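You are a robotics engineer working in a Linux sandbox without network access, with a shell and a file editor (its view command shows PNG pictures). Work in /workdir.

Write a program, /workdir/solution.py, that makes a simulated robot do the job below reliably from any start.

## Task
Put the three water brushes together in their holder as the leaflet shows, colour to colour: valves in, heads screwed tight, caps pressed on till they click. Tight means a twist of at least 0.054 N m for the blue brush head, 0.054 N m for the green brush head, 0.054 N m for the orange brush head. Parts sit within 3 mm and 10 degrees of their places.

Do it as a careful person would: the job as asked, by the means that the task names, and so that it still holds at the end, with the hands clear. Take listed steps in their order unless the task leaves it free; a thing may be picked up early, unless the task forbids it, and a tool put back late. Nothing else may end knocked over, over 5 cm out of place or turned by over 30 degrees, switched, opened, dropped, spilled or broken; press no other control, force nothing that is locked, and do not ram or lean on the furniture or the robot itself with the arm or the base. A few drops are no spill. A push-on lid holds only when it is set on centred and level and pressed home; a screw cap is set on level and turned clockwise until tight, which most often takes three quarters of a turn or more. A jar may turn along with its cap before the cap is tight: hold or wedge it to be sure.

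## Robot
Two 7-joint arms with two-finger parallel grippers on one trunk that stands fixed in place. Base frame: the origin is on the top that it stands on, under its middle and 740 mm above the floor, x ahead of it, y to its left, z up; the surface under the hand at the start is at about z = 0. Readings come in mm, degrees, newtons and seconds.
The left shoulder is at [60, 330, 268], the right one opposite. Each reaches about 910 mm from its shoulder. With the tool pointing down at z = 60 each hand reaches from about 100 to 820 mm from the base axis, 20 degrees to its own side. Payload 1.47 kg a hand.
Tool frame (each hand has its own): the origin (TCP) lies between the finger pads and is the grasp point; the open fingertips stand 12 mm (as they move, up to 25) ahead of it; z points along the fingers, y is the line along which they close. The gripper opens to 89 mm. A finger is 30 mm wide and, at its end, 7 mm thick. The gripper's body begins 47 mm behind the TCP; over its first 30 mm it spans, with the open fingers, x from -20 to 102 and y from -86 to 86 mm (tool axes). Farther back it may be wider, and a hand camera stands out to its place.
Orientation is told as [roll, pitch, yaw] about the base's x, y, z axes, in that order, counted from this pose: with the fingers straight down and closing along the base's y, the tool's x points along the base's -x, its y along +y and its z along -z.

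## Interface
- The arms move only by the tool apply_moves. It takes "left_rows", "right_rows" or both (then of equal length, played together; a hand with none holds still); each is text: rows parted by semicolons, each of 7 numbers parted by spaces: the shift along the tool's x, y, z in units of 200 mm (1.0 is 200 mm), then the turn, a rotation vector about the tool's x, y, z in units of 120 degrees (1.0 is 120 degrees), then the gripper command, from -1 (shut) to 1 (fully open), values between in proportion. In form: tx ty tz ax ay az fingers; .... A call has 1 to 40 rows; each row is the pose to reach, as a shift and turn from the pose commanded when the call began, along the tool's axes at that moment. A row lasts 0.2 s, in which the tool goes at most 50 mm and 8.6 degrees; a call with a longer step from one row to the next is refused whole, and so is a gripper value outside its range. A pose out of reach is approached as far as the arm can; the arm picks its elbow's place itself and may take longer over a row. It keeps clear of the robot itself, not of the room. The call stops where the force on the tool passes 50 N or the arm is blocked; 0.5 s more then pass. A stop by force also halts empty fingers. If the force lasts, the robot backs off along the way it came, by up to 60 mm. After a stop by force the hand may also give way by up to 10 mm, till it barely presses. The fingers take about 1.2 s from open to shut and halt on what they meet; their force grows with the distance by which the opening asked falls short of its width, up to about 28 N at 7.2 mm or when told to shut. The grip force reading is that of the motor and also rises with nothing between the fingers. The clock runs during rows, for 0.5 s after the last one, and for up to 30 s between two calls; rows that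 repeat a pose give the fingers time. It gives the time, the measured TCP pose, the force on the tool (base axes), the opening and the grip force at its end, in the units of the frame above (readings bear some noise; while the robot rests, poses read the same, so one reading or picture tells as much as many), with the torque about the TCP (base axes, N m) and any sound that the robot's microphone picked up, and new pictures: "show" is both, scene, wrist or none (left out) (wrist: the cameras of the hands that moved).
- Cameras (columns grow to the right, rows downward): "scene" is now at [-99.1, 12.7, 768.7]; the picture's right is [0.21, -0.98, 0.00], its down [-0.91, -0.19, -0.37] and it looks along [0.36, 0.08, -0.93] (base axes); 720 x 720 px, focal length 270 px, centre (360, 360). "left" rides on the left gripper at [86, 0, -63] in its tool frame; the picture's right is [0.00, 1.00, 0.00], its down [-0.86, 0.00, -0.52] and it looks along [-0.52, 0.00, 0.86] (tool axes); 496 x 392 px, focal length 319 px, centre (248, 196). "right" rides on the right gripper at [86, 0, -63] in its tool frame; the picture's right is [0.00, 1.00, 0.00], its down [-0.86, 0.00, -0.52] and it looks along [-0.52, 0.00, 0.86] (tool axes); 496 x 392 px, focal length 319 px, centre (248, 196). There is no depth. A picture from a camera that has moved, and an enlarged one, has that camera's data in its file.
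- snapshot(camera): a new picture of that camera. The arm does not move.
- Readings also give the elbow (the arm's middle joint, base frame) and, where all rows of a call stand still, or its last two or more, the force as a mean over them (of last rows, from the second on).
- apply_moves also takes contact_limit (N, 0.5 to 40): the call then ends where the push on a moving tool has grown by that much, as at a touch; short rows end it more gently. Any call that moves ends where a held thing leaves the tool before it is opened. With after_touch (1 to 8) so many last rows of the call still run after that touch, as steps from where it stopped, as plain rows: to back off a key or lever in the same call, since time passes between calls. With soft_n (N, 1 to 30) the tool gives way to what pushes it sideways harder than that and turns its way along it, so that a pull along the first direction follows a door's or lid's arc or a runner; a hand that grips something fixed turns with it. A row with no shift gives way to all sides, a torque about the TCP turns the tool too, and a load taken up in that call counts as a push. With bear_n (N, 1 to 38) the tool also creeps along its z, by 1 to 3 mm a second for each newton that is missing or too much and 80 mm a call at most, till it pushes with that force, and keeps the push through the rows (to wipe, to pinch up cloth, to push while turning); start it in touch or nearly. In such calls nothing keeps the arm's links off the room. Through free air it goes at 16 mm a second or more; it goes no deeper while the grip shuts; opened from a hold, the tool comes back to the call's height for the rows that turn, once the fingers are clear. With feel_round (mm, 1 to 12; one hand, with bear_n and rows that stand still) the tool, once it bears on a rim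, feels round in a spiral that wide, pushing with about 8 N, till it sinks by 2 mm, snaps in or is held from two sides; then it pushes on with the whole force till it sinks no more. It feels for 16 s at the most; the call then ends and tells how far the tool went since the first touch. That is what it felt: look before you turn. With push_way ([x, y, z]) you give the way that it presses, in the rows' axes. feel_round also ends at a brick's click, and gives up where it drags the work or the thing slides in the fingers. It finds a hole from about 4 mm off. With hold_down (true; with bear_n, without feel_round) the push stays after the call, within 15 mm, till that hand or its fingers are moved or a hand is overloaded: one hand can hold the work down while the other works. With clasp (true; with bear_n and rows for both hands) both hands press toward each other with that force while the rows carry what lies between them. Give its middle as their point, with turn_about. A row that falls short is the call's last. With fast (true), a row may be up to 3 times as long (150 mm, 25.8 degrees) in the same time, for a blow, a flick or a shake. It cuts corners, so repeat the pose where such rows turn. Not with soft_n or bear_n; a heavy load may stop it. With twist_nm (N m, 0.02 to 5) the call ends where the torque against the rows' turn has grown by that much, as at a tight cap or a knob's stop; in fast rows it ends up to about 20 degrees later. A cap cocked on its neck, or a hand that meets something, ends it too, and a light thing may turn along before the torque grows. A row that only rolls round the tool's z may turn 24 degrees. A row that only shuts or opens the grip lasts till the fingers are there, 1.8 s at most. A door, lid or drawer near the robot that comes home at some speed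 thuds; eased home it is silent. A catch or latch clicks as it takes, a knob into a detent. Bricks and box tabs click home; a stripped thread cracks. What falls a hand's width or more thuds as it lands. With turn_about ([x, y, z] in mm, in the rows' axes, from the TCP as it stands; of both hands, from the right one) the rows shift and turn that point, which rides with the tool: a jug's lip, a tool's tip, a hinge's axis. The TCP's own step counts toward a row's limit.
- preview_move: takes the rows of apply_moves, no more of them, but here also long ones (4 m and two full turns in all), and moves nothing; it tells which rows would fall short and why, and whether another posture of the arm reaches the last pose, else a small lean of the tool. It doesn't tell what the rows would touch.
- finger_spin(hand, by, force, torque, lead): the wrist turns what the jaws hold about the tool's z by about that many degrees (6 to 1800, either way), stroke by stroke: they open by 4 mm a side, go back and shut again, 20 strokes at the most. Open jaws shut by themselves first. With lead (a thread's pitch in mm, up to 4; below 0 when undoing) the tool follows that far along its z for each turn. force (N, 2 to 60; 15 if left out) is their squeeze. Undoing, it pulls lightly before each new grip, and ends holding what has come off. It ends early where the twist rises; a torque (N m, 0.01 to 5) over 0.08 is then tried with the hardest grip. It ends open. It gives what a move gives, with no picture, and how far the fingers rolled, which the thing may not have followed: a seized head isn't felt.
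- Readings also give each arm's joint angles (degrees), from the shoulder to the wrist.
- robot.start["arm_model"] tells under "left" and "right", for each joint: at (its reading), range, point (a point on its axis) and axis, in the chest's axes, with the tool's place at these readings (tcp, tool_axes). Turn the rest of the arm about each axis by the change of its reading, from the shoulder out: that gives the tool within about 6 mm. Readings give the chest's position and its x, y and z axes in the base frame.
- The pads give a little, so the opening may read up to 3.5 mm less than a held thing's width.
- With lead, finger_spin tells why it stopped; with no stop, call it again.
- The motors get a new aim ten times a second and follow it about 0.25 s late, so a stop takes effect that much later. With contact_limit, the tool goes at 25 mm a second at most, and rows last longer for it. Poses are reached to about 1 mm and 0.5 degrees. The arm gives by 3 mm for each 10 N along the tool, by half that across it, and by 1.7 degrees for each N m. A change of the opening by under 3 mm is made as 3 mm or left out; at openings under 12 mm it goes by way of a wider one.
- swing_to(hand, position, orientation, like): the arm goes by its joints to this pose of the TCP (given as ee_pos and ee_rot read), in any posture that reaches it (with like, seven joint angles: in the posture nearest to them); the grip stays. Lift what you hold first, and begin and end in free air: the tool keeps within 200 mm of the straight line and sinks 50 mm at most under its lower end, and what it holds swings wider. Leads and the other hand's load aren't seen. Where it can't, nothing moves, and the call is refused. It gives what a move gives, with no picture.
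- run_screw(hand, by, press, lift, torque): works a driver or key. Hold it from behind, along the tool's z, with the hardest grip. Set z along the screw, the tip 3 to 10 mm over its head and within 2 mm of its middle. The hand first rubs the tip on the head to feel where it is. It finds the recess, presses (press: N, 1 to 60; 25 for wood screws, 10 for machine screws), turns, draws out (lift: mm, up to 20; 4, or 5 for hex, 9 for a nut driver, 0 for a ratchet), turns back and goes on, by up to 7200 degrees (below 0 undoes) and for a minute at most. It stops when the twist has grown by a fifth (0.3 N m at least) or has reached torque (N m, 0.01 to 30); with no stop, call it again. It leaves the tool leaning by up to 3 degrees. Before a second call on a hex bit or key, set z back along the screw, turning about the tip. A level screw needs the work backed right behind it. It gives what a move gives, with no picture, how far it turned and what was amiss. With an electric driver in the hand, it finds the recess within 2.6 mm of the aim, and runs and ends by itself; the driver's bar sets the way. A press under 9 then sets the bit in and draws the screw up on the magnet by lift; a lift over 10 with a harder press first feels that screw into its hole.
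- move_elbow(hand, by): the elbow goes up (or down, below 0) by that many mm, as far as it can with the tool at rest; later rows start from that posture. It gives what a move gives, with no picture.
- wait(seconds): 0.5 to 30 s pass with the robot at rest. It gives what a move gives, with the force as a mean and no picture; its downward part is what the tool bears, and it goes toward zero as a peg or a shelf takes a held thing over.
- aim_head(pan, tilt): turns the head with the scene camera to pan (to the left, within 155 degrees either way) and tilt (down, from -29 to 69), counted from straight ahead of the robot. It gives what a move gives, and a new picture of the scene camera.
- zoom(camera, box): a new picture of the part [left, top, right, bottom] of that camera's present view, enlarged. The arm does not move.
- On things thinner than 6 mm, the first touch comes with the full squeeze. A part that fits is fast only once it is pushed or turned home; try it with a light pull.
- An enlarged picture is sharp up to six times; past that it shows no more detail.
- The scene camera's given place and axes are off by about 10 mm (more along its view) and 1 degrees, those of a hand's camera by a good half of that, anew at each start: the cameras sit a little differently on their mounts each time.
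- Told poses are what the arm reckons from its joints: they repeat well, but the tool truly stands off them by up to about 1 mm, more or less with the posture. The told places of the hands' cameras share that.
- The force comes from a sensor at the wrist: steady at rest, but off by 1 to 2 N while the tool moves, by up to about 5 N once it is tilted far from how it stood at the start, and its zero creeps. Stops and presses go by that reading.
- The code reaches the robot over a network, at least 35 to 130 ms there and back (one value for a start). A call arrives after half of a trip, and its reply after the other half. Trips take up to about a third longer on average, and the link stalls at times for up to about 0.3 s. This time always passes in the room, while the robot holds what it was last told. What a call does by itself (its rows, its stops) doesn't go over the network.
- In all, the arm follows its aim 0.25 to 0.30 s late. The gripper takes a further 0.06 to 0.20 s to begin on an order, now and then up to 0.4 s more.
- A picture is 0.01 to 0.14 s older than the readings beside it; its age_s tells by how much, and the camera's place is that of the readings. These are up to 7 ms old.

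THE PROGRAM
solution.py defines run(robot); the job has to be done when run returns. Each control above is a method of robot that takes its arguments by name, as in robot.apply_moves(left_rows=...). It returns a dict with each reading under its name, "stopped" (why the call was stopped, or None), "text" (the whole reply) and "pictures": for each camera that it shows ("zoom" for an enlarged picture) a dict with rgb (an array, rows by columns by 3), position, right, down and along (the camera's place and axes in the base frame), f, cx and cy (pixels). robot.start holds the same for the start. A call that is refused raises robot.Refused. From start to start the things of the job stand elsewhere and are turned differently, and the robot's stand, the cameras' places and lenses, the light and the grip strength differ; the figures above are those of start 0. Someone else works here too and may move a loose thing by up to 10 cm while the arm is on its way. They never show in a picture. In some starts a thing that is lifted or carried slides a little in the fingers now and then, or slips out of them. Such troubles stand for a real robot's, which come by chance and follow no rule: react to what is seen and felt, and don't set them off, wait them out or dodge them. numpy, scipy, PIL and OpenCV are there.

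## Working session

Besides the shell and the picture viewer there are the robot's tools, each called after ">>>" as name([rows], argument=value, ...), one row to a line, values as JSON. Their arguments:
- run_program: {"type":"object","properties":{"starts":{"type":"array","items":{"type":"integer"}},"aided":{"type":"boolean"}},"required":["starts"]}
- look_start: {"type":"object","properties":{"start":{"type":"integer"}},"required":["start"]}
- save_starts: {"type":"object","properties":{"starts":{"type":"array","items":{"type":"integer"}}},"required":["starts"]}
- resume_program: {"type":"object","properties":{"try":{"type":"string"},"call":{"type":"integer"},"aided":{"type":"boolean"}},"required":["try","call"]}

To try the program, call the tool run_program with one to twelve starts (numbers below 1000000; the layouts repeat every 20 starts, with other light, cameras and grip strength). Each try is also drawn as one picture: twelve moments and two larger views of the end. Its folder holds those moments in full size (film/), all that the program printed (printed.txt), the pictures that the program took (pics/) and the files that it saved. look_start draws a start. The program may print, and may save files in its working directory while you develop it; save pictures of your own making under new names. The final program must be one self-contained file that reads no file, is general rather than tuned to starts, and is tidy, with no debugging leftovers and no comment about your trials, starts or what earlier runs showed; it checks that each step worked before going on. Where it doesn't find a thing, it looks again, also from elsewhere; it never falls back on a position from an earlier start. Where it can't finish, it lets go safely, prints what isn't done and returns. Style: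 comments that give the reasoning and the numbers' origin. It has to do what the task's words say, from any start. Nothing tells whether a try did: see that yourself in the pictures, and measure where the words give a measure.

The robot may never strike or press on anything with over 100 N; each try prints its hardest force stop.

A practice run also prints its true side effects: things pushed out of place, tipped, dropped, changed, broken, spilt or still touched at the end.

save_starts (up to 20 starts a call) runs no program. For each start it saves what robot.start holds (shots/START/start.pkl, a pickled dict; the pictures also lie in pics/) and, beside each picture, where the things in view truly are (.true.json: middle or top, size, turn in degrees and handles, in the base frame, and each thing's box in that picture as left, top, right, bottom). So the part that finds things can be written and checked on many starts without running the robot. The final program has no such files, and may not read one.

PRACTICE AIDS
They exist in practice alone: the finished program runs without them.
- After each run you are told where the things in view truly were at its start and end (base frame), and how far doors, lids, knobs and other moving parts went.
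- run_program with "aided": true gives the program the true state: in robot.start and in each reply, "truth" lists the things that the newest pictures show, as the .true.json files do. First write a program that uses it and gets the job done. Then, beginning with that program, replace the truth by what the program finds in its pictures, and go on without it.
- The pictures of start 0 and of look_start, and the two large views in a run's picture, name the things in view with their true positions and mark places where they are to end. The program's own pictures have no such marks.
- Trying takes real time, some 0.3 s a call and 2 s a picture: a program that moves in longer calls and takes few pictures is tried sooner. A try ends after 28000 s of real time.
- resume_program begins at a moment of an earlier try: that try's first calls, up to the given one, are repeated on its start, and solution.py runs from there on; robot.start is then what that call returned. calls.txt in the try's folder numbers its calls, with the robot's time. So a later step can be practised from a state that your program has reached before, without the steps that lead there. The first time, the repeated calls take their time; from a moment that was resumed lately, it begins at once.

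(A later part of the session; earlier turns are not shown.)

View /workdir/runs/002_start1/pics/000_scene.png

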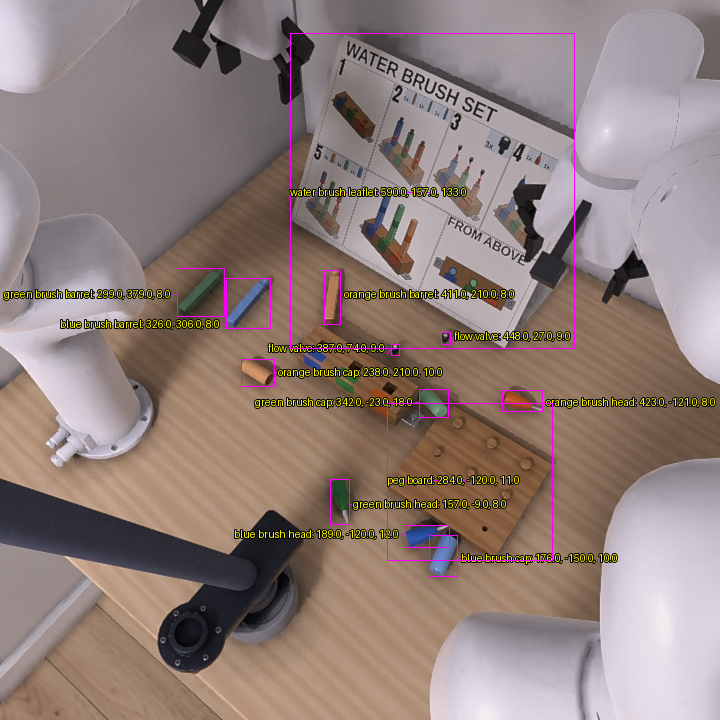

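```bash
cd /workdir; python3 -c "
import pickle,json
from PIL import Image
import numpy as np
for s in range(20):
    d=pickle.load(open(f'shots/{s}/start.pkl','rb'))
    p=d['pictures']['scene']
    print(s, p['position'], p['along'], p['f'], p['rgb'].shape, d.get('head pan, tilt'), d['left_ee_pos'], d['right_ee_pos'], d['pictures']['left']['f'], d['pictures']['right']['f'], d['pictures']['left']['rgb'].shape)
for g in range(5):
    im=Image.new('RGB',(1440,1440))
    for i in range(4):
        s=g*4+i
        d=pickle.load(open(f'shots/{s}/start.pkl','rb'))
        im.paste(Image.fromarray(d['pictures']['scene']['rgb']),((i%2)*720,(i//2)*720))
    im.save(f'pics/sc{g}.png')
for s in range(20):
    t=json.load(open(f'shots/{s}/pics/000_scene.true.json'))
    print('---',s)
    for x in t['things']: print('  ',x['name'],x['centre'],x['size'],x['yaw'],x['tilt'], {k:v for k,v in x.items() if k not in ('name','centre','size','yaw','tilt','box','foot_top_z')})
"
```

```text
0 [-99.1  12.7 768.7] [ 0.364   0.0763 -0.9283] 270.1 (720, 720, 3) [11.8, 68.2] [444.5, 295.9, 353.9] [390.4, -31.3, 335.0] 318.9 318.9 (392, 496, 3)
1 [-104.1 -240.8  858.2] [ 0.4479  0.3246 -0.8331] 709.7 (720, 720, 3) None [425.8, 315.8, 342.1] [448.7, -113.3, 266.2] 318.9 318.9 (392, 496, 3)
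2 [-266.8 -310.5  612.7] [ 0.6629  0.5221 -0.5367] 834.0 (720, 720, 3) None [416.1, 487.5, 280.4] [462.6, 15.1, 353.6] 318.9 318.9 (392, 496, 3)
3 [ -1.2  91.5 974.3] [ 0.2822  0.0233 -0.9591] 814.7 (720, 720, 3) None [389.9, 249.3, 330.8] [519.5, -94.2, 278.3] 318.9 318.9 (392, 496, 3)
4 [-120.   187.6 1008.9] [ 0.3507 -0.1911 -0.9168] 738.5 (720, 720, 3) None [378.2, 266.6, 337.7] [385.1, -72.3, 356.0] 318.9 318.9 (392, 496, 3)
5 [-91.2  18.  775.6] [ 0.4507  0.1181 -0.8848] 314.5 (720, 720, 3) [14.7, 62.2] [323.9, 220.1, 360.3] [387.9, -53.0, 306.4] 318.9 318.9 (392, 496, 3)
6 [-5.000e-01 -2.590e+01  9.805e+02] [ 0.3111  0.0773 -0.9472] 756.0 (720, 720, 3) None [372.6, 274.4, 309.1] [381.3, -89.2, 310.4] 318.9 318.9 (392, 496, 3)
7 [-237.9 -437.2  798.8] [ 0.5005  0.5235 -0.6895] 705.1 (720, 720, 3) None [437.6, 150.9, 297.8] [403.3, -225.8, 317.4] 318.9 318.9 (392, 496, 3)
8 [ -93.1 -580.3  803.6] [ 0.3637  0.6    -0.7125] 956.0 (720, 720, 3) None [443.8, 130.9, 257.0] [556.0, -340.8, 253.3] 318.9 318.9 (392, 496, 3)
9 [-248.9 -371.5  705.6] [ 0.652   0.5155 -0.556 ] 989.1 (720, 720, 3) None [484.4, 437.0, 352.0] [461.9, 26.5, 354.9] 318.9 318.9 (392, 496, 3)
10 [ 86.5  21.8 999.2] [ 0.1572  0.0249 -0.9873] 749.6 (720, 720, 3) None [403.1, 227.5, 302.5] [440.1, -143.0, 275.2] 318.9 318.9 (392, 496, 3)
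11 [ 102.4 -617.9  621.1] [ 0.3135  0.695  -0.647 ] 989.1 (720, 720, 3) None [360.5, 151.1, 310.8] [376.2, -109.0, 307.0] 318.9 318.9 (392, 496, 3)
12 [  40.1   93.6 1030.3] [ 0.1867 -0.042  -0.9815] 811.5 (720, 720, 3) None [395.2, 358.8, 275.9] [389.7, -34.6, 284.7] 318.9 318.9 (392, 496, 3)
13 [-119.7 -305.1  759. ] [ 0.4931  0.5567 -0.6685] 972.4 (720, 720, 3) None [323.5, 425.0, 360.1] [462.2, 26.8, 259.6] 318.9 318.9 (392, 496, 3)
14 [  -4.7 -129.4 1039.7] [ 0.1726  0.2539 -0.9517] 595.6 (720, 720, 3) None [503.2, 427.0, 268.3] [462.3, 11.0, 339.2] 318.9 318.9 (392, 496, 3)
15 [  73.3  148.8 1010.1] [ 0.2522 -0.0169 -0.9675] 989.1 (720, 720, 3) None [393.7, 452.0, 281.7] [462.7, -11.6, 315.1] 318.9 318.9 (392, 496, 3)
16 [  -3.2 -298.1  841.8] [ 0.2357  0.5246 -0.8181] 807.1 (720, 720, 3) None [371.6, 383.3, 300.4] [462.6, 14.9, 328.4] 318.9 318.9 (392, 496, 3)
17 [ -6.2  87.5 992.4] [ 0.2993  0.019  -0.954 ] 867.9 (720, 720, 3) None [344.8, 407.5, 360.2] [462.2, 12.0, 359.2] 318.9 318.9 (392, 496, 3)
18 [ -8.3  28.7 957.2] [ 0.2951  0.0264 -0.9551] 777.5 (720, 720, 3) None [383.6, 259.2, 293.3] [446.9, -119.2, 270.4] 318.9 318.9 (392, 496, 3)
19 [-160.9 -297.   781.4] [ 0.5339  0.3975 -0.7463] 791.1 (720, 720, 3) None [396.6, 363.1, 335.0] [381.3, -88.7, 329.9] 318.9 318.9 (392, 496, 3)
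--- 0
   blue brush barrel [120.0, 201.0, 8.0] [15.0, 15.0, 97.0] -74.0 90 {}
   flow valve [326.0, 46.0, 9.0] [12.0, 12.0, 18.0] -53.0 0 {}
   blue brush head [143.0, -76.0, 8.0] [20.0, 19.0, 55.0] -44.0 98 {}
   green brush head [187.0, -188.0, 22.0] [20.0, 19.0, 55.0] -111.0 98 {}
   green brush cap [167.0, 4.0, 10.0] [21.0, 20.0, 45.0] -167.0 90 {}
   orange brush head [382.0, -213.0, 8.0] [20.0, 19.0, 55.0] -158.0 98 {}
   orange brush cap [161.0, 123.0, 10.0] [21.0, 20.0, 45.0] -146.0 90 {}
   water brush leaflet [498.0, 149.0, 133.0] [420.0, 193.0, 265.0] -83.0 0 {}
   peg board [245.0, -122.0, 11.0] [160.0, 150.0, 22.0] -91.0 0 {}
--- 1
   blue brush barrel [326.0, 306.0, 8.0] [15.0, 15.0, 97.0] -83.0 90 {}
   flow valve [354.0, 45.0, 9.0] [12.0, 12.0, 18.0] 38.0 0 {}
   green brush barrel [299.0, 379.0, 8.0] [15.0, 15.0, 97.0] -86.0 90 {}
   flow valve [387.0, 74.0, 9.0] [12.0, 12.0, 18.0] 41.0 0 {}
   orange brush barrel [411.0, 210.0, 8.0] [15.0, 15.0, 97.0] -58.0 90 {}
   flow valve [448.0, 27.0, 9.0] [12.0, 12.0, 18.0] 66.0 0 {}
   blue brush head [189.0, -120.0, 12.0] [20.0, 19.0, 55.0] 71.0 84 {}
   blue brush cap [176.0, -150.0, 10.0] [21.0, 20.0, 45.0] -77.0 90 {}
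   green brush head [157.0, -9.0, 8.0] [20.0, 19.0, 55.0] -39.0 98 {}
   green brush cap [342.0, -23.0, 18.0] [21.0, 20.0, 45.0] -21.0 68 {}
   orange brush head [423.0, -121.0, 8.0] [20.0, 19.0, 55.0] 25.0 98 {}
   orange brush cap [238.0, 210.0, 10.0] [21.0, 20.0, 45.0] -177.0 90 {}
   peg board [284.0, -120.0, 11.0] [160.0, 150.0, 22.0] -89.0 0 {}
   water brush leaflet [590.0, 157.0, 133.0] [420.0, 193.0, 265.0] -91.0 0 {}
   palette disc [335.0, -428.0, 18.0] [251.0, 251.0, 36.0] -90.0 0 {}
--- 2
   blue brush barrel [459.0, 296.0, 8.0] [15.0, 15.0, 97.0] -101.0 90 {}
   flow valve [311.0, 284.0, 9.0] [12.0, 12.0, 18.0] -79.0 0 {}
   green brush barrel [335.0, 478.0, 8.0] [15.0, 15.0, 97.0] -123.0 90 {}
   flow valve [451.0, 10.0, 9.0] [12.0, 12.0, 18.0] -153.0 0 {}
   orange brush barrel [350.0, 373.0, 8.0] [15.0, 15.0, 97.0] -65.0 90 {}
   flow valve [297.0, 157.0, 9.0] [12.0, 12.0, 18.0] -159.0 0 {}
   blue brush head [228.0, 140.0, 8.0] [20.0, 19.0, 55.0] 131.0 98 {}
   blue brush cap [225.0, 74.0, 10.0] [21.0, 20.0, 45.0] 54.0 90 {}
   green brush head [486.0, 111.0, 8.0] [20.0, 19.0, 55.0] -158.0 98 {}
   green brush cap [280.0, 204.0, 10.0] [21.0, 20.0, 45.0] -167.0 90 {}
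   orange brush head [203.0, 0.0, 8.0] [20.0, 19.0, 55.0] -157.0 98 {}
   orange brush cap [435.0, 91.0, 10.0] [21.0, 20.0, 45.0] 160.0 90 {}
   water brush leaflet [636.0, 75.0, 133.0] [420.0, 193.0, 265.0] -92.0 0 {}
   peg board [345.0, -25.0, 11.0] [160.0, 150.0, 22.0] -90.0 0 {}
--- 3
   blue brush barrel [246.0, 353.0, 8.0] [15.0, 15.0, 97.0] -105.0 90 {}
   flow valve [125.0, -71.0, 9.0] [12.0, 12.0, 18.0] 113.0 0 {}
   green brush barrel [446.0, 338.0, 8.0] [15.0, 15.0, 97.0] -101.0 90 {}
   flow valve [441.0, -99.0, 9.0] [12.0, 12.0, 18.0] 78.0 0 {}
   orange brush barrel [285.0, 279.0, 8.0] [15.0, 15.0, 97.0] -119.0 90 {}
   flow valve [177.0, 71.0, 9.0] [12.0, 12.0, 18.0] -27.0 0 {}
   blue brush head [217.0, -36.0, 8.0] [20.0, 19.0, 55.0] 18.0 98 {}
   blue brush cap [265.0, -194.0, 10.0] [21.0, 20.0, 45.0] 47.0 90 {}
   green brush head [198.0, 4.0, 8.0] [20.0, 19.0, 55.0] -60.0 98 {}
   green brush cap [410.0, 68.0, 10.0] [21.0, 20.0, 45.0] 15.0 90 {}
   orange brush head [449.0, 20.0, 8.0] [20.0, 19.0, 55.0] -177.0 98 {}
   orange brush cap [294.0, 235.0, 10.0] [21.0, 20.0, 45.0] 35.0 90 {}
   water brush leaflet [610.0, 68.0, 133.0] [420.0, 193.0, 265.0] -84.0 0 {}
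   peg board [335.0, -86.0, 11.0] [160.0, 150.0, 22.0] -89.0 0 {}
   palette disc [385.0, -378.0, 18.0] [251.0, 251.0, 36.0] -90.0 0 {}
--- 4
   blue brush barrel [254.0, 288.0, 8.0] [15.0, 15.0, 97.0] -96.0 90 {}
   flow valve [375.0, 169.0, 9.0] [12.0, 12.0, 18.0] 107.0 0 {}
   green brush barrel [267.0, 372.0, 8.0] [15.0, 15.0, 97.0] -127.0 90 {}
   flow valve [192.0, 206.0, 9.0] [12.0, 12.0, 18.0] 65.0 0 {}
   orange brush barrel [294.0, 224.0, 8.0] [15.0, 15.0, 97.0] -118.0 90 {}
   flow valve [472.0, -113.0, 9.0] [12.0, 12.0, 18.0] -147.0 0 {}
   blue brush head [445.0, -192.0, 8.0] [20.0, 19.0, 55.0] -106.0 98 {}
   blue brush cap [175.0, 109.0, 10.0] [21.0, 20.0, 45.0] 161.0 90 {}
   green brush head [165.0, 7.0, 8.0] [20.0, 19.0, 55.0] 68.0 98 {}
   green brush cap [165.0, -194.0, 10.0] [21.0, 20.0, 45.0] -89.0 90 {}
   orange brush head [403.0, 14.0, 8.0] [20.0, 19.0, 55.0] 13.0 98 {}
   orange brush cap [215.0, 27.0, 10.0] [21.0, 20.0, 45.0] -179.0 90 {}
   water brush leaflet [572.0, 166.0, 133.0] [420.0, 193.0, 265.0] -94.0 0 {}
   peg board [295.0, -125.0, 11.0] [160.0, 150.0, 22.0] -90.0 0 {}
--- 5
   blue brush barrel [358.0, 343.0, 8.0] [15.0, 15.0, 97.0] -93.0 90 {}
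   flow valve [230.0, 343.0, 9.0] [12.0, 12.0, 18.0] -148.0 0 {}
   green brush barrel [443.0, 431.0, 8.0] [15.0, 15.0, 97.0] -75.0 90 {}
   flow valve [329.0, 100.0, 9.0] [12.0, 12.0, 18.0] 161.0 0 {}
   orange brush barrel [358.0, 298.0, 8.0] [15.0, 15.0, 97.0] -88.0 90 {}
   blue brush head [208.0, -54.0, 8.0] [20.0, 19.0, 55.0] -154.0 98 {}
   blue brush cap [299.0, 213.0, 10.0] [21.0, 20.0, 45.0] 92.0 90 {}
   green brush head [380.0, -53.0, 22.0] [20.0, 19.0, 55.0] -51.0 98 {}
   green brush cap [469.0, -182.0, 10.0] [21.0, 20.0, 45.0] 4.0 90 {}
   orange brush head [442.0, -172.0, 8.0] [20.0, 19.0, 55.0] 161.0 99 {}
   orange brush cap [226.0, 67.0, 10.0] [21.0, 20.0, 45.0] -166.0 90 {}
   peg board [345.0, -114.0, 11.0] [160.0, 150.0, 22.0] -89.0 0 {}
   water brush leaflet [604.0, 30.0, 133.0] [420.0, 193.0, 265.0] -91.0 0 {}
   palette disc [385.0, -378.0, 18.0] [251.0, 251.0, 36.0] -90.0 0 {}
--- 6
   blue brush barrel [294.0, 346.0, 8.0] [15.0, 15.0, 97.0] -76.0 90 {}
   flow valve [208.0, 316.0, 9.0] [12.0, 12.0, 18.0] 102.0 0 {}
   green brush barrel [301.0, 421.0, 8.0] [15.0, 15.0, 97.0] -65.0 90 {}
   flow valve [386.0, 160.0, 9.0] [12.0, 12.0, 18.0] -71.0 0 {}
   orange brush barrel [333.0, 296.0, 8.0] [15.0, 15.0, 97.0] -90.0 90 {}
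   flow valve [188.0, -70.0, 9.0] [12.0, 12.0, 18.0] 43.0 0 {}
   blue brush head [375.0, -220.0, 8.0] [20.0, 19.0, 55.0] 159.0 98 {}
   blue brush cap [191.0, -139.0, 10.0] [21.0, 20.0, 45.0] 35.0 90 {}
   green brush head [176.0, 215.0, 8.0] [20.0, 19.0, 55.0] -137.0 98 {}
   green brush cap [332.0, 24.0, 10.0] [21.0, 20.0, 45.0] -67.0 90 {}
   orange brush head [383.0, -81.0, 8.0] [20.0, 19.0, 55.0] -9.0 98 {}
   orange brush cap [422.0, 85.0, 10.0] [21.0, 20.0, 45.0] 44.0 90 {}
   water brush leaflet [576.0, 194.0, 133.0] [420.0, 193.0, 265.0] -86.0 0 {}
   peg board [295.0, -75.0, 11.0] [160.0, 150.0, 22.0] -90.0 0 {}
   palette disc [335.0, -378.0, 18.0] [251.0, 251.0, 36.0] -90.0 0 {}
--- 7
   blue brush barrel [185.0, 212.0, 8.0] [15.0, 15.0, 97.0] -98.0 90 {}
   flow valve [315.0, -13.0, 15.0] [12.0, 12.0, 18.0] -28.0 0 {}
   green brush barrel [160.0, 276.0, 8.0] [15.0, 15.0, 97.0] -66.0 90 {}
   flow valve [234.0, 13.0, 9.0] [12.0, 12.0, 18.0] -57.0 0 {}
   orange brush barrel [393.0, 250.0, 8.0] [15.0, 15.0, 97.0] -91.0 90 {}
   flow valve [455.0, 0.0, 9.0] [12.0, 12.0, 18.0] 30.0 0 {}
   blue brush cap [256.0, -42.0, 24.0] [21.0, 20.0, 45.0] -24.0 90 {}
   green brush head [414.0, 130.0, 8.0] [20.0, 19.0, 55.0] -169.0 98 {}
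   orange brush head [435.0, -77.0, 8.0] [20.0, 19.0, 55.0] 52.0 98 {}
   orange brush cap [373.0, 195.0, 10.0] [21.0, 20.0, 45.0] -83.0 90 {}
   water brush leaflet [587.0, 164.0, 133.0] [420.0, 193.0, 265.0] -92.0 0 {}
   peg board [293.0, -122.0, 11.0] [160.0, 150.0, 22.0] -93.0 0 {}
   palette disc [335.0, -428.0, 18.0] [251.0, 251.0, 36.0] -90.0 0 {}
--- 8
   blue brush barrel [234.0, 290.0, 8.0] [15.0, 15.0, 97.0] -82.0 90 {}
   flow valve [166.0, 249.0, 9.0] [12.0, 12.0, 18.0] 43.0 0 {}
   green brush barrel [345.0, 395.0, 8.0] [15.0, 15.0, 97.0] -98.0 90 {}
   flow valve [464.0, -138.0, 9.0] [12.0, 12.0, 18.0] 48.0 0 {}
   orange brush barrel [345.0, 256.0, 8.0] [15.0, 15.0, 97.0] -122.0 90 {}
   flow valve [421.0, -182.0, 9.0] [12.0, 12.0, 18.0] 160.0 0 {}
   blue brush cap [184.0, -36.0, 10.0] [21.0, 20.0, 45.0] 176.0 90 {}
   green brush head [444.0, 48.0, 8.0] [20.0, 19.0, 55.0] -86.0 98 {}
   green brush cap [200.0, -107.0, 10.0] [21.0, 20.0, 45.0] -14.0 90 {}
   orange brush head [228.0, -6.0, 8.0] [20.0, 19.0, 55.0] 95.0 98 {}
   orange brush cap [383.0, -22.0, 10.0] [21.0, 20.0, 45.0] -29.0 90 {}
   water brush leaflet [587.0, 89.0, 133.0] [420.0, 193.0, 265.0] -89.0 0 {}
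   palette disc [335.0, -428.0, 18.0] [251.0, 251.0, 36.0] -90.0 0 {}
   peg board [295.0, -125.0, 11.0] [160.0, 150.0, 22.0] -90.0 0 {}
   palette leaflet [589.0, -690.0, 133.0] [420.0, 193.0, 265.0] -90.0 0 {}
--- 9
   blue brush barrel [288.0, 350.0, 8.0] [15.0, 15.0, 97.0] -106.0 90 {}
   flow valve [419.0, 262.0, 9.0] [12.0, 12.0, 18.0] 101.0 0 {}
   green brush barrel [473.0, 378.0, 8.0] [15.0, 15.0, 97.0] -103.0 90 {}
   flow valve [451.0, 155.0, 9.0] [12.0, 12.0, 18.0] -87.0 0 {}
   orange brush barrel [343.0, 299.0, 8.0] [15.0, 15.0, 97.0] -86.0 90 {}
   flow valve [359.0, 31.0, 12.0] [12.0, 12.0, 18.0] 169.0 0 {}
   blue brush head [206.0, 50.0, 8.0] [20.0, 19.0, 55.0] -156.0 98 {}
   blue brush cap [413.0, 108.0, 10.0] [21.0, 20.0, 45.0] -11.0 90 {}
   green brush head [324.0, 243.0, 8.0] [20.0, 19.0, 55.0] -90.0 99 {}
   green brush cap [490.0, 41.0, 10.0] [21.0, 20.0, 45.0] 27.0 90 {}
   orange brush head [354.0, -186.0, 8.0] [20.0, 19.0, 55.0] -135.0 98 {}
   orange brush cap [239.0, 201.0, 10.0] [21.0, 20.0, 45.0] -83.0 90 {}
   water brush leaflet [642.0, 56.0, 133.0] [420.0, 193.0, 265.0] -92.0 0 {}
   peg board [345.0, -75.0, 11.0] [160.0, 150.0, 22.0] -90.0 0 {}
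--- 10
   blue brush barrel [342.0, 350.0, 8.0] [15.0, 15.0, 97.0] -106.0 90 {}
   flow valve [230.0, 252.0, 9.0] [12.0, 12.0, 18.0] 160.0 0 {}
   green brush barrel [393.0, 415.0, 8.0] [15.0, 15.0, 97.0] -65.0 90 {}
   flow valve [360.0, -208.0, 9.0] [12.0, 12.0, 18.0] 119.0 0 {}
   orange brush barrel [271.0, 185.0, 8.0] [15.0, 15.0, 97.0] -65.0 90 {}
   flow valve [429.0, 154.0, 9.0] [12.0, 12.0, 18.0] -163.0 0 {}
   blue brush head [309.0, 106.0, 8.0] [20.0, 19.0, 55.0] -105.0 98 {}
   blue brush cap [267.0, 49.0, 10.0] [21.0, 20.0, 45.0] -114.0 90 {}
   green brush head [245.0, -25.0, 8.0] [20.0, 19.0, 55.0] 160.0 98 {}
   green brush cap [231.0, -98.0, 10.0] [21.0, 20.0, 45.0] -48.0 90 {}
   orange brush head [369.0, 19.0, 8.0] [20.0, 19.0, 55.0] -125.0 99 {}
   orange brush cap [437.0, 60.0, 10.0] [21.0, 20.0, 45.0] 145.0 90 {}
   peg board [345.0, -75.0, 11.0] [160.0, 150.0, 22.0] -90.0 0 {}
   water brush leaflet [608.0, 180.0, 133.0] [420.0, 193.0, 265.0] -81.0 0 {}
   palette disc [385.0, -378.0, 18.0] [251.0, 251.0, 36.0] -90.0 0 {}
--- 11
   blue brush barrel [256.0, 244.0, 8.0] [15.0, 15.0, 97.0] -84.0 90 {}
   flow valve [431.0, 178.0, 9.0] [12.0, 12.0, 18.0] -109.0 0 {}
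   green brush barrel [325.0, 409.0, 8.0] [15.0, 15.0, 97.0] -103.0 90 {}
   flow valve [459.0, -9.0, 9.0] [12.0, 12.0, 18.0] -139.0 0 {}
   orange brush barrel [412.0, 329.0, 8.0] [15.0, 15.0, 97.0] -68.0 90 {}
   flow valve [293.0, 185.0, 9.0] [12.0, 12.0, 18.0] 158.0 0 {}
   blue brush head [311.0, -198.0, 8.0] [20.0, 19.0, 55.0] -36.0 98 {}
   blue brush cap [413.0, 81.0, 10.0] [21.0, 20.0, 45.0] 161.0 90 {}
   green brush head [422.0, -207.0, 8.0] [20.0, 19.0, 55.0] -59.0 98 {}
   green brush cap [236.0, -37.0, 24.0] [21.0, 20.0, 45.0] 147.0 90 {}
   orange brush head [484.0, 72.0, 8.0] [20.0, 19.0, 55.0] 16.0 98 {}
   orange brush cap [355.0, -212.0, 10.0] [21.0, 20.0, 45.0] -105.0 90 {}
   peg board [270.0, 20.0, 11.0] [160.0, 150.0, 22.0] -74.0 0 {}
   water brush leaflet [629.0, 178.0, 133.0] [420.0, 193.0, 265.0] -89.0 0 {}
   palette disc [385.0, -378.0, 18.0] [251.0, 251.0, 36.0] -90.0 0 {}
--- 12
   blue brush barrel [309.0, 395.0, 8.0] [15.0, 15.0, 97.0] -100.0 90 {}
   flow valve [381.0, 246.0, 9.0] [12.0, 12.0, 18.0] 10.0 0 {}
   green brush barrel [319.0, 481.0, 8.0] [15.0, 15.0, 97.0] -56.0 90 {}
   flow valve [315.0, -175.0, 9.0] [12.0, 12.0, 18.0] 90.0 0 {}
   orange brush barrel [202.0, 353.0, 8.0] [15.0, 15.0, 97.0] -89.0 90 {}
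   flow valve [366.0, 189.0, 9.0] [12.0, 12.0, 18.0] 45.0 0 {}
   blue brush head [133.0, -124.0, 8.0] [20.0, 19.0, 55.0] -146.0 98 {}
   blue brush cap [419.0, -21.0, 10.0] [21.0, 20.0, 45.0] -88.0 90 {}
   green brush head [296.0, 291.0, 9.0] [20.0, 19.0, 55.0] 81.0 92 {}
   green brush cap [391.0, 101.0, 10.0] [21.0, 20.0, 45.0] -28.0 90 {}
   orange brush head [445.0, 145.0, 8.0] [20.0, 19.0, 55.0] -175.0 98 {}
   orange brush cap [101.0, -59.0, 10.0] [21.0, 20.0, 45.0] 113.0 90 {}
   water brush leaflet [577.0, 232.0, 133.0] [420.0, 193.0, 265.0] -90.0 0 {}
   peg board [227.0, -49.0, 11.0] [160.0, 150.0, 22.0] -108.0 0 {}
   palette disc [335.0, -328.0, 18.0] [251.0, 251.0, 36.0] -90.0 0 {}
--- 13
   blue brush barrel [310.0, 343.0, 8.0] [15.0, 15.0, 97.0] -99.0 90 {}
   flow valve [267.0, 207.0, 9.0] [12.0, 12.0, 18.0] -110.0 0 {}
   green brush barrel [352.0, 415.0, 8.0] [15.0, 15.0, 97.0] -99.0 90 {}
   flow valve [452.0, 211.0, 9.0] [12.0, 12.0, 18.0] -68.0 0 {}
   orange brush barrel [412.0, 285.0, 8.0] [15.0, 15.0, 97.0] -100.0 90 {}
   blue brush head [238.0, 89.0, 8.0] [20.0, 19.0, 55.0] 35.0 98 {}
   blue brush cap [208.0, 43.0, 10.0] [21.0, 20.0, 45.0] -60.0 90 {}
   green brush head [472.0, 108.0, 8.0] [20.0, 19.0, 55.0] 69.0 98 {}
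   green brush cap [420.0, 85.0, 10.0] [21.0, 20.0, 45.0] 98.0 90 {}
   orange brush head [319.0, 110.0, 8.0] [20.0, 19.0, 55.0] 23.0 98 {}
   orange brush cap [207.0, 157.0, 10.0] [21.0, 20.0, 45.0] 4.0 90 {}
   water brush leaflet [618.0, 125.0, 133.0] [420.0, 193.0, 265.0] -91.0 0 {}
   peg board [345.0, -75.0, 11.0] [160.0, 150.0, 22.0] -90.0 0 {}
--- 14
   blue brush barrel [190.0, 350.0, 8.0] [15.0, 15.0, 97.0] -103.0 90 {}
   flow valve [86.0, 154.0, 9.0] [12.0, 12.0, 18.0] -56.0 0 {}
   green brush barrel [295.0, 419.0, 8.0] [15.0, 15.0, 97.0] -86.0 90 {}
   flow valve [319.0, 58.0, 9.0] [12.0, 12.0, 18.0] -140.0 0 {}
   orange brush barrel [175.0, 299.0, 8.0] [15.0, 15.0, 97.0] -97.0 90 {}
   flow valve [319.0, 158.0, 9.0] [12.0, 12.0, 18.0] 15.0 0 {}
   blue brush head [112.0, -177.0, 8.0] [20.0, 19.0, 55.0] -131.0 98 {}
   blue brush cap [397.0, 25.0, 10.0] [21.0, 20.0, 45.0] 22.0 90 {}
   green brush head [147.0, 150.0, 8.0] [20.0, 19.0, 55.0] -177.0 98 {}
   green brush cap [151.0, 41.0, 10.0] [21.0, 20.0, 45.0] 85.0 90 {}
   orange brush head [201.0, -215.0, 8.0] [20.0, 19.0, 55.0] -109.0 98 {}
   orange brush cap [158.0, 198.0, 10.0] [21.0, 20.0, 45.0] 15.0 90 {}
   water brush leaflet [531.0, 190.0, 133.0] [420.0, 193.0, 265.0] -90.0 0 {}
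   peg board [245.0, -75.0, 11.0] [160.0, 150.0, 22.0] -90.0 0 {}
--- 15
   blue brush barrel [239.0, 255.0, 8.0] [15.0, 15.0, 97.0] -93.0 90 {}
   flow valve [433.0, -165.0, 9.0] [12.0, 12.0, 18.0] -73.0 0 {}
   green brush barrel [273.0, 416.0, 8.0] [15.0, 15.0, 97.0] -64.0 90 {}
   flow valve [360.0, -65.0, 9.0] [12.0, 12.0, 18.0] 60.0 0 {}
   orange brush barrel [273.0, 329.0, 8.0] [15.0, 15.0, 97.0] -116.0 90 {}
   flow valve [436.0, 85.0, 9.0] [12.0, 12.0, 18.0] -12.0 0 {}
   blue brush head [413.0, 183.0, 8.0] [20.0, 19.0, 55.0] -168.0 98 {}
   blue brush cap [455.0, 163.0, 10.0] [21.0, 20.0, 45.0] -173.0 90 {}
   green brush head [197.0, -47.0, 22.0] [20.0, 19.0, 55.0] 143.0 98 {}
   green brush cap [322.0, 132.0, 10.0] [21.0, 20.0, 45.0] -15.0 90 {}
   orange brush head [222.0, 186.0, 8.0] [20.0, 19.0, 55.0] -140.0 98 {}
   orange brush cap [113.0, -104.0, 10.0] [21.0, 20.0, 45.0] -148.0 90 {}
   water brush leaflet [609.0, 185.0, 133.0] [420.0, 193.0, 265.0] -90.0 0 {}
   peg board [229.0, -47.0, 11.0] [160.0, 150.0, 22.0] -114.0 0 {}
--- 16
   blue brush barrel [262.0, 394.0, 8.0] [15.0, 15.0, 97.0] -98.0 90 {}
   flow valve [339.0, 274.0, 9.0] [12.0, 12.0, 18.0] 82.0 0 {}
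   flow valve [359.0, 87.0, 9.0] [12.0, 12.0, 18.0] 0.0 0 {}
   orange brush barrel [243.0, 348.0, 8.0] [15.0, 15.0, 97.0] -86.0 90 {}
   blue brush head [207.0, 147.0, 8.0] [20.0, 19.0, 55.0] -175.0 98 {}
   blue brush cap [234.0, 297.0, 10.0] [21.0, 20.0, 45.0] 158.0 90 {}
   green brush head [206.0, 202.0, 8.0] [20.0, 19.0, 55.0] 138.0 98 {}
   green brush cap [205.0, -62.0, 24.0] [21.0, 20.0, 45.0] 100.0 90 {}
   orange brush head [143.0, -139.0, 8.0] [20.0, 19.0, 55.0] -136.0 98 {}
   orange brush cap [293.0, 303.0, 10.0] [21.0, 20.0, 45.0] -159.0 90 {}
   water brush leaflet [506.0, 209.0, 133.0] [420.0, 193.0, 265.0] -86.0 0 {}
   peg board [181.0, -34.0, 11.0] [160.0, 150.0, 22.0] -91.0 0 {}
--- 17
   blue brush barrel [351.0, 346.0, 8.0] [15.0, 15.0, 97.0] -81.0 90 {}
   flow valve [326.0, 238.0, 9.0] [12.0, 12.0, 18.0] 10.0 0 {}
   green brush barrel [404.0, 443.0, 8.0] [15.0, 15.0, 97.0] -73.0 90 {}
   flow valve [229.0, 78.0, 9.0] [12.0, 12.0, 18.0] 43.0 0 {}
   orange brush barrel [322.0, 283.0, 8.0] [15.0, 15.0, 97.0] -76.0 90 {}
   flow valve [177.0, 61.0, 9.0] [12.0, 12.0, 18.0] 90.0 0 {}
   blue brush head [278.0, 62.0, 8.0] [20.0, 19.0, 55.0] 6.0 98 {}
   blue brush cap [262.0, 200.0, 10.0] [21.0, 20.0, 45.0] -53.0 90 {}
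   green brush head [432.0, 251.0, 8.0] [20.0, 19.0, 55.0] 36.0 98 {}
   green brush cap [437.0, 171.0, 10.0] [21.0, 20.0, 45.0] 120.0 90 {}
   orange brush head [236.0, -177.0, 8.0] [20.0, 19.0, 55.0] -153.0 98 {}
   orange brush cap [308.0, 164.0, 10.0] [21.0, 20.0, 45.0] 107.0 90 {}
   water brush leaflet [582.0, 82.0, 133.0] [420.0, 193.0, 265.0] -88.0 0 {}
   peg board [315.0, -84.0, 11.0] [160.0, 150.0, 22.0] -86.0 0 {}
--- 18
   blue brush barrel [268.0, 252.0, 8.0] [15.0, 15.0, 97.0] -86.0 90 {}
   flow valve [370.0, -220.0, 9.0] [12.0, 12.0, 18.0] -129.0 0 {}
   green brush barrel [435.0, 350.0, 8.0] [15.0, 15.0, 97.0] -53.0 90 {}
   flow valve [232.0, -65.0, 9.0] [12.0, 12.0, 18.0] -113.0 0 {}
   orange brush barrel [439.0, 213.0, 8.0] [15.0, 15.0, 97.0] -67.0 90 {}
   flow valve [330.0, -215.0, 9.0] [12.0, 12.0, 18.0] 120.0 0 {}
   blue brush head [482.0, 54.0, 8.0] [20.0, 19.0, 55.0] 15.0 98 {}
   blue brush cap [474.0, -108.0, 10.0] [21.0, 20.0, 45.0] -143.0 90 {}
   green brush head [463.0, 192.0, 8.0] [20.0, 19.0, 55.0] -24.0 98 {}
   green brush cap [217.0, -168.0, 10.0] [21.0, 20.0, 45.0] -164.0 90 {}
   orange brush head [222.0, 180.0, 8.0] [20.0, 19.0, 55.0] -162.0 98 {}
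   orange brush cap [238.0, -118.0, 10.0] [21.0, 20.0, 45.0] -8.0 90 {}
   peg board [345.0, -75.0, 11.0] [160.0, 150.0, 22.0] -90.0 0 {}
   water brush leaflet [635.0, 101.0, 133.0] [420.0, 193.0, 265.0] -93.0 0 {}
   palette disc [385.0, -378.0, 18.0] [251.0, 251.0, 36.0] -90.0 0 {}
--- 19
   blue brush barrel [435.0, 327.0, 8.0] [15.0, 15.0, 97.0] -124.0 90 {}
   flow valve [316.0, 229.0, 9.0] [12.0, 12.0, 18.0] 95.0 0 {}
   green brush barrel [352.0, 439.0, 8.0] [15.0, 15.0, 97.0] -76.0 90 {}
   flow valve [217.0, 193.0, 9.0] [12.0, 12.0, 18.0] 159.0 0 {}
   orange brush barrel [410.0, 289.0, 8.0] [15.0, 15.0, 97.0] -119.0 90 {}
   flow valve [260.0, 91.0, 9.0] [12.0, 12.0, 18.0] 177.0 0 {}
   blue brush head [471.0, -13.0, 8.0] [20.0, 19.0, 55.0] 64.0 98 {}
   blue brush cap [486.0, 78.0, 10.0] [21.0, 20.0, 45.0] -150.0 90 {}
   green brush head [210.0, -43.0, 8.0] [20.0, 19.0, 55.0] -71.0 98 {}
   green brush cap [246.0, -177.0, 10.0] [21.0, 20.0, 45.0] 21.0 90 {}
   orange brush head [328.0, -213.0, 8.0] [20.0, 19.0, 55.0] 74.0 98 {}
   orange brush cap [483.0, 273.0, 10.0] [21.0, 20.0, 45.0] -86.0 90 {}
   peg board [335.0, -79.0, 11.0] [160.0, 150.0, 22.0] -89.0 0 {}
   water brush leaflet [632.0, 123.0, 133.0] [420.0, 193.0, 265.0] -93.0 0 {}
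   palette disc [385.0, -378.0, 18.0] [251.0, 251.0, 36.0] -90.0 0 {}
```

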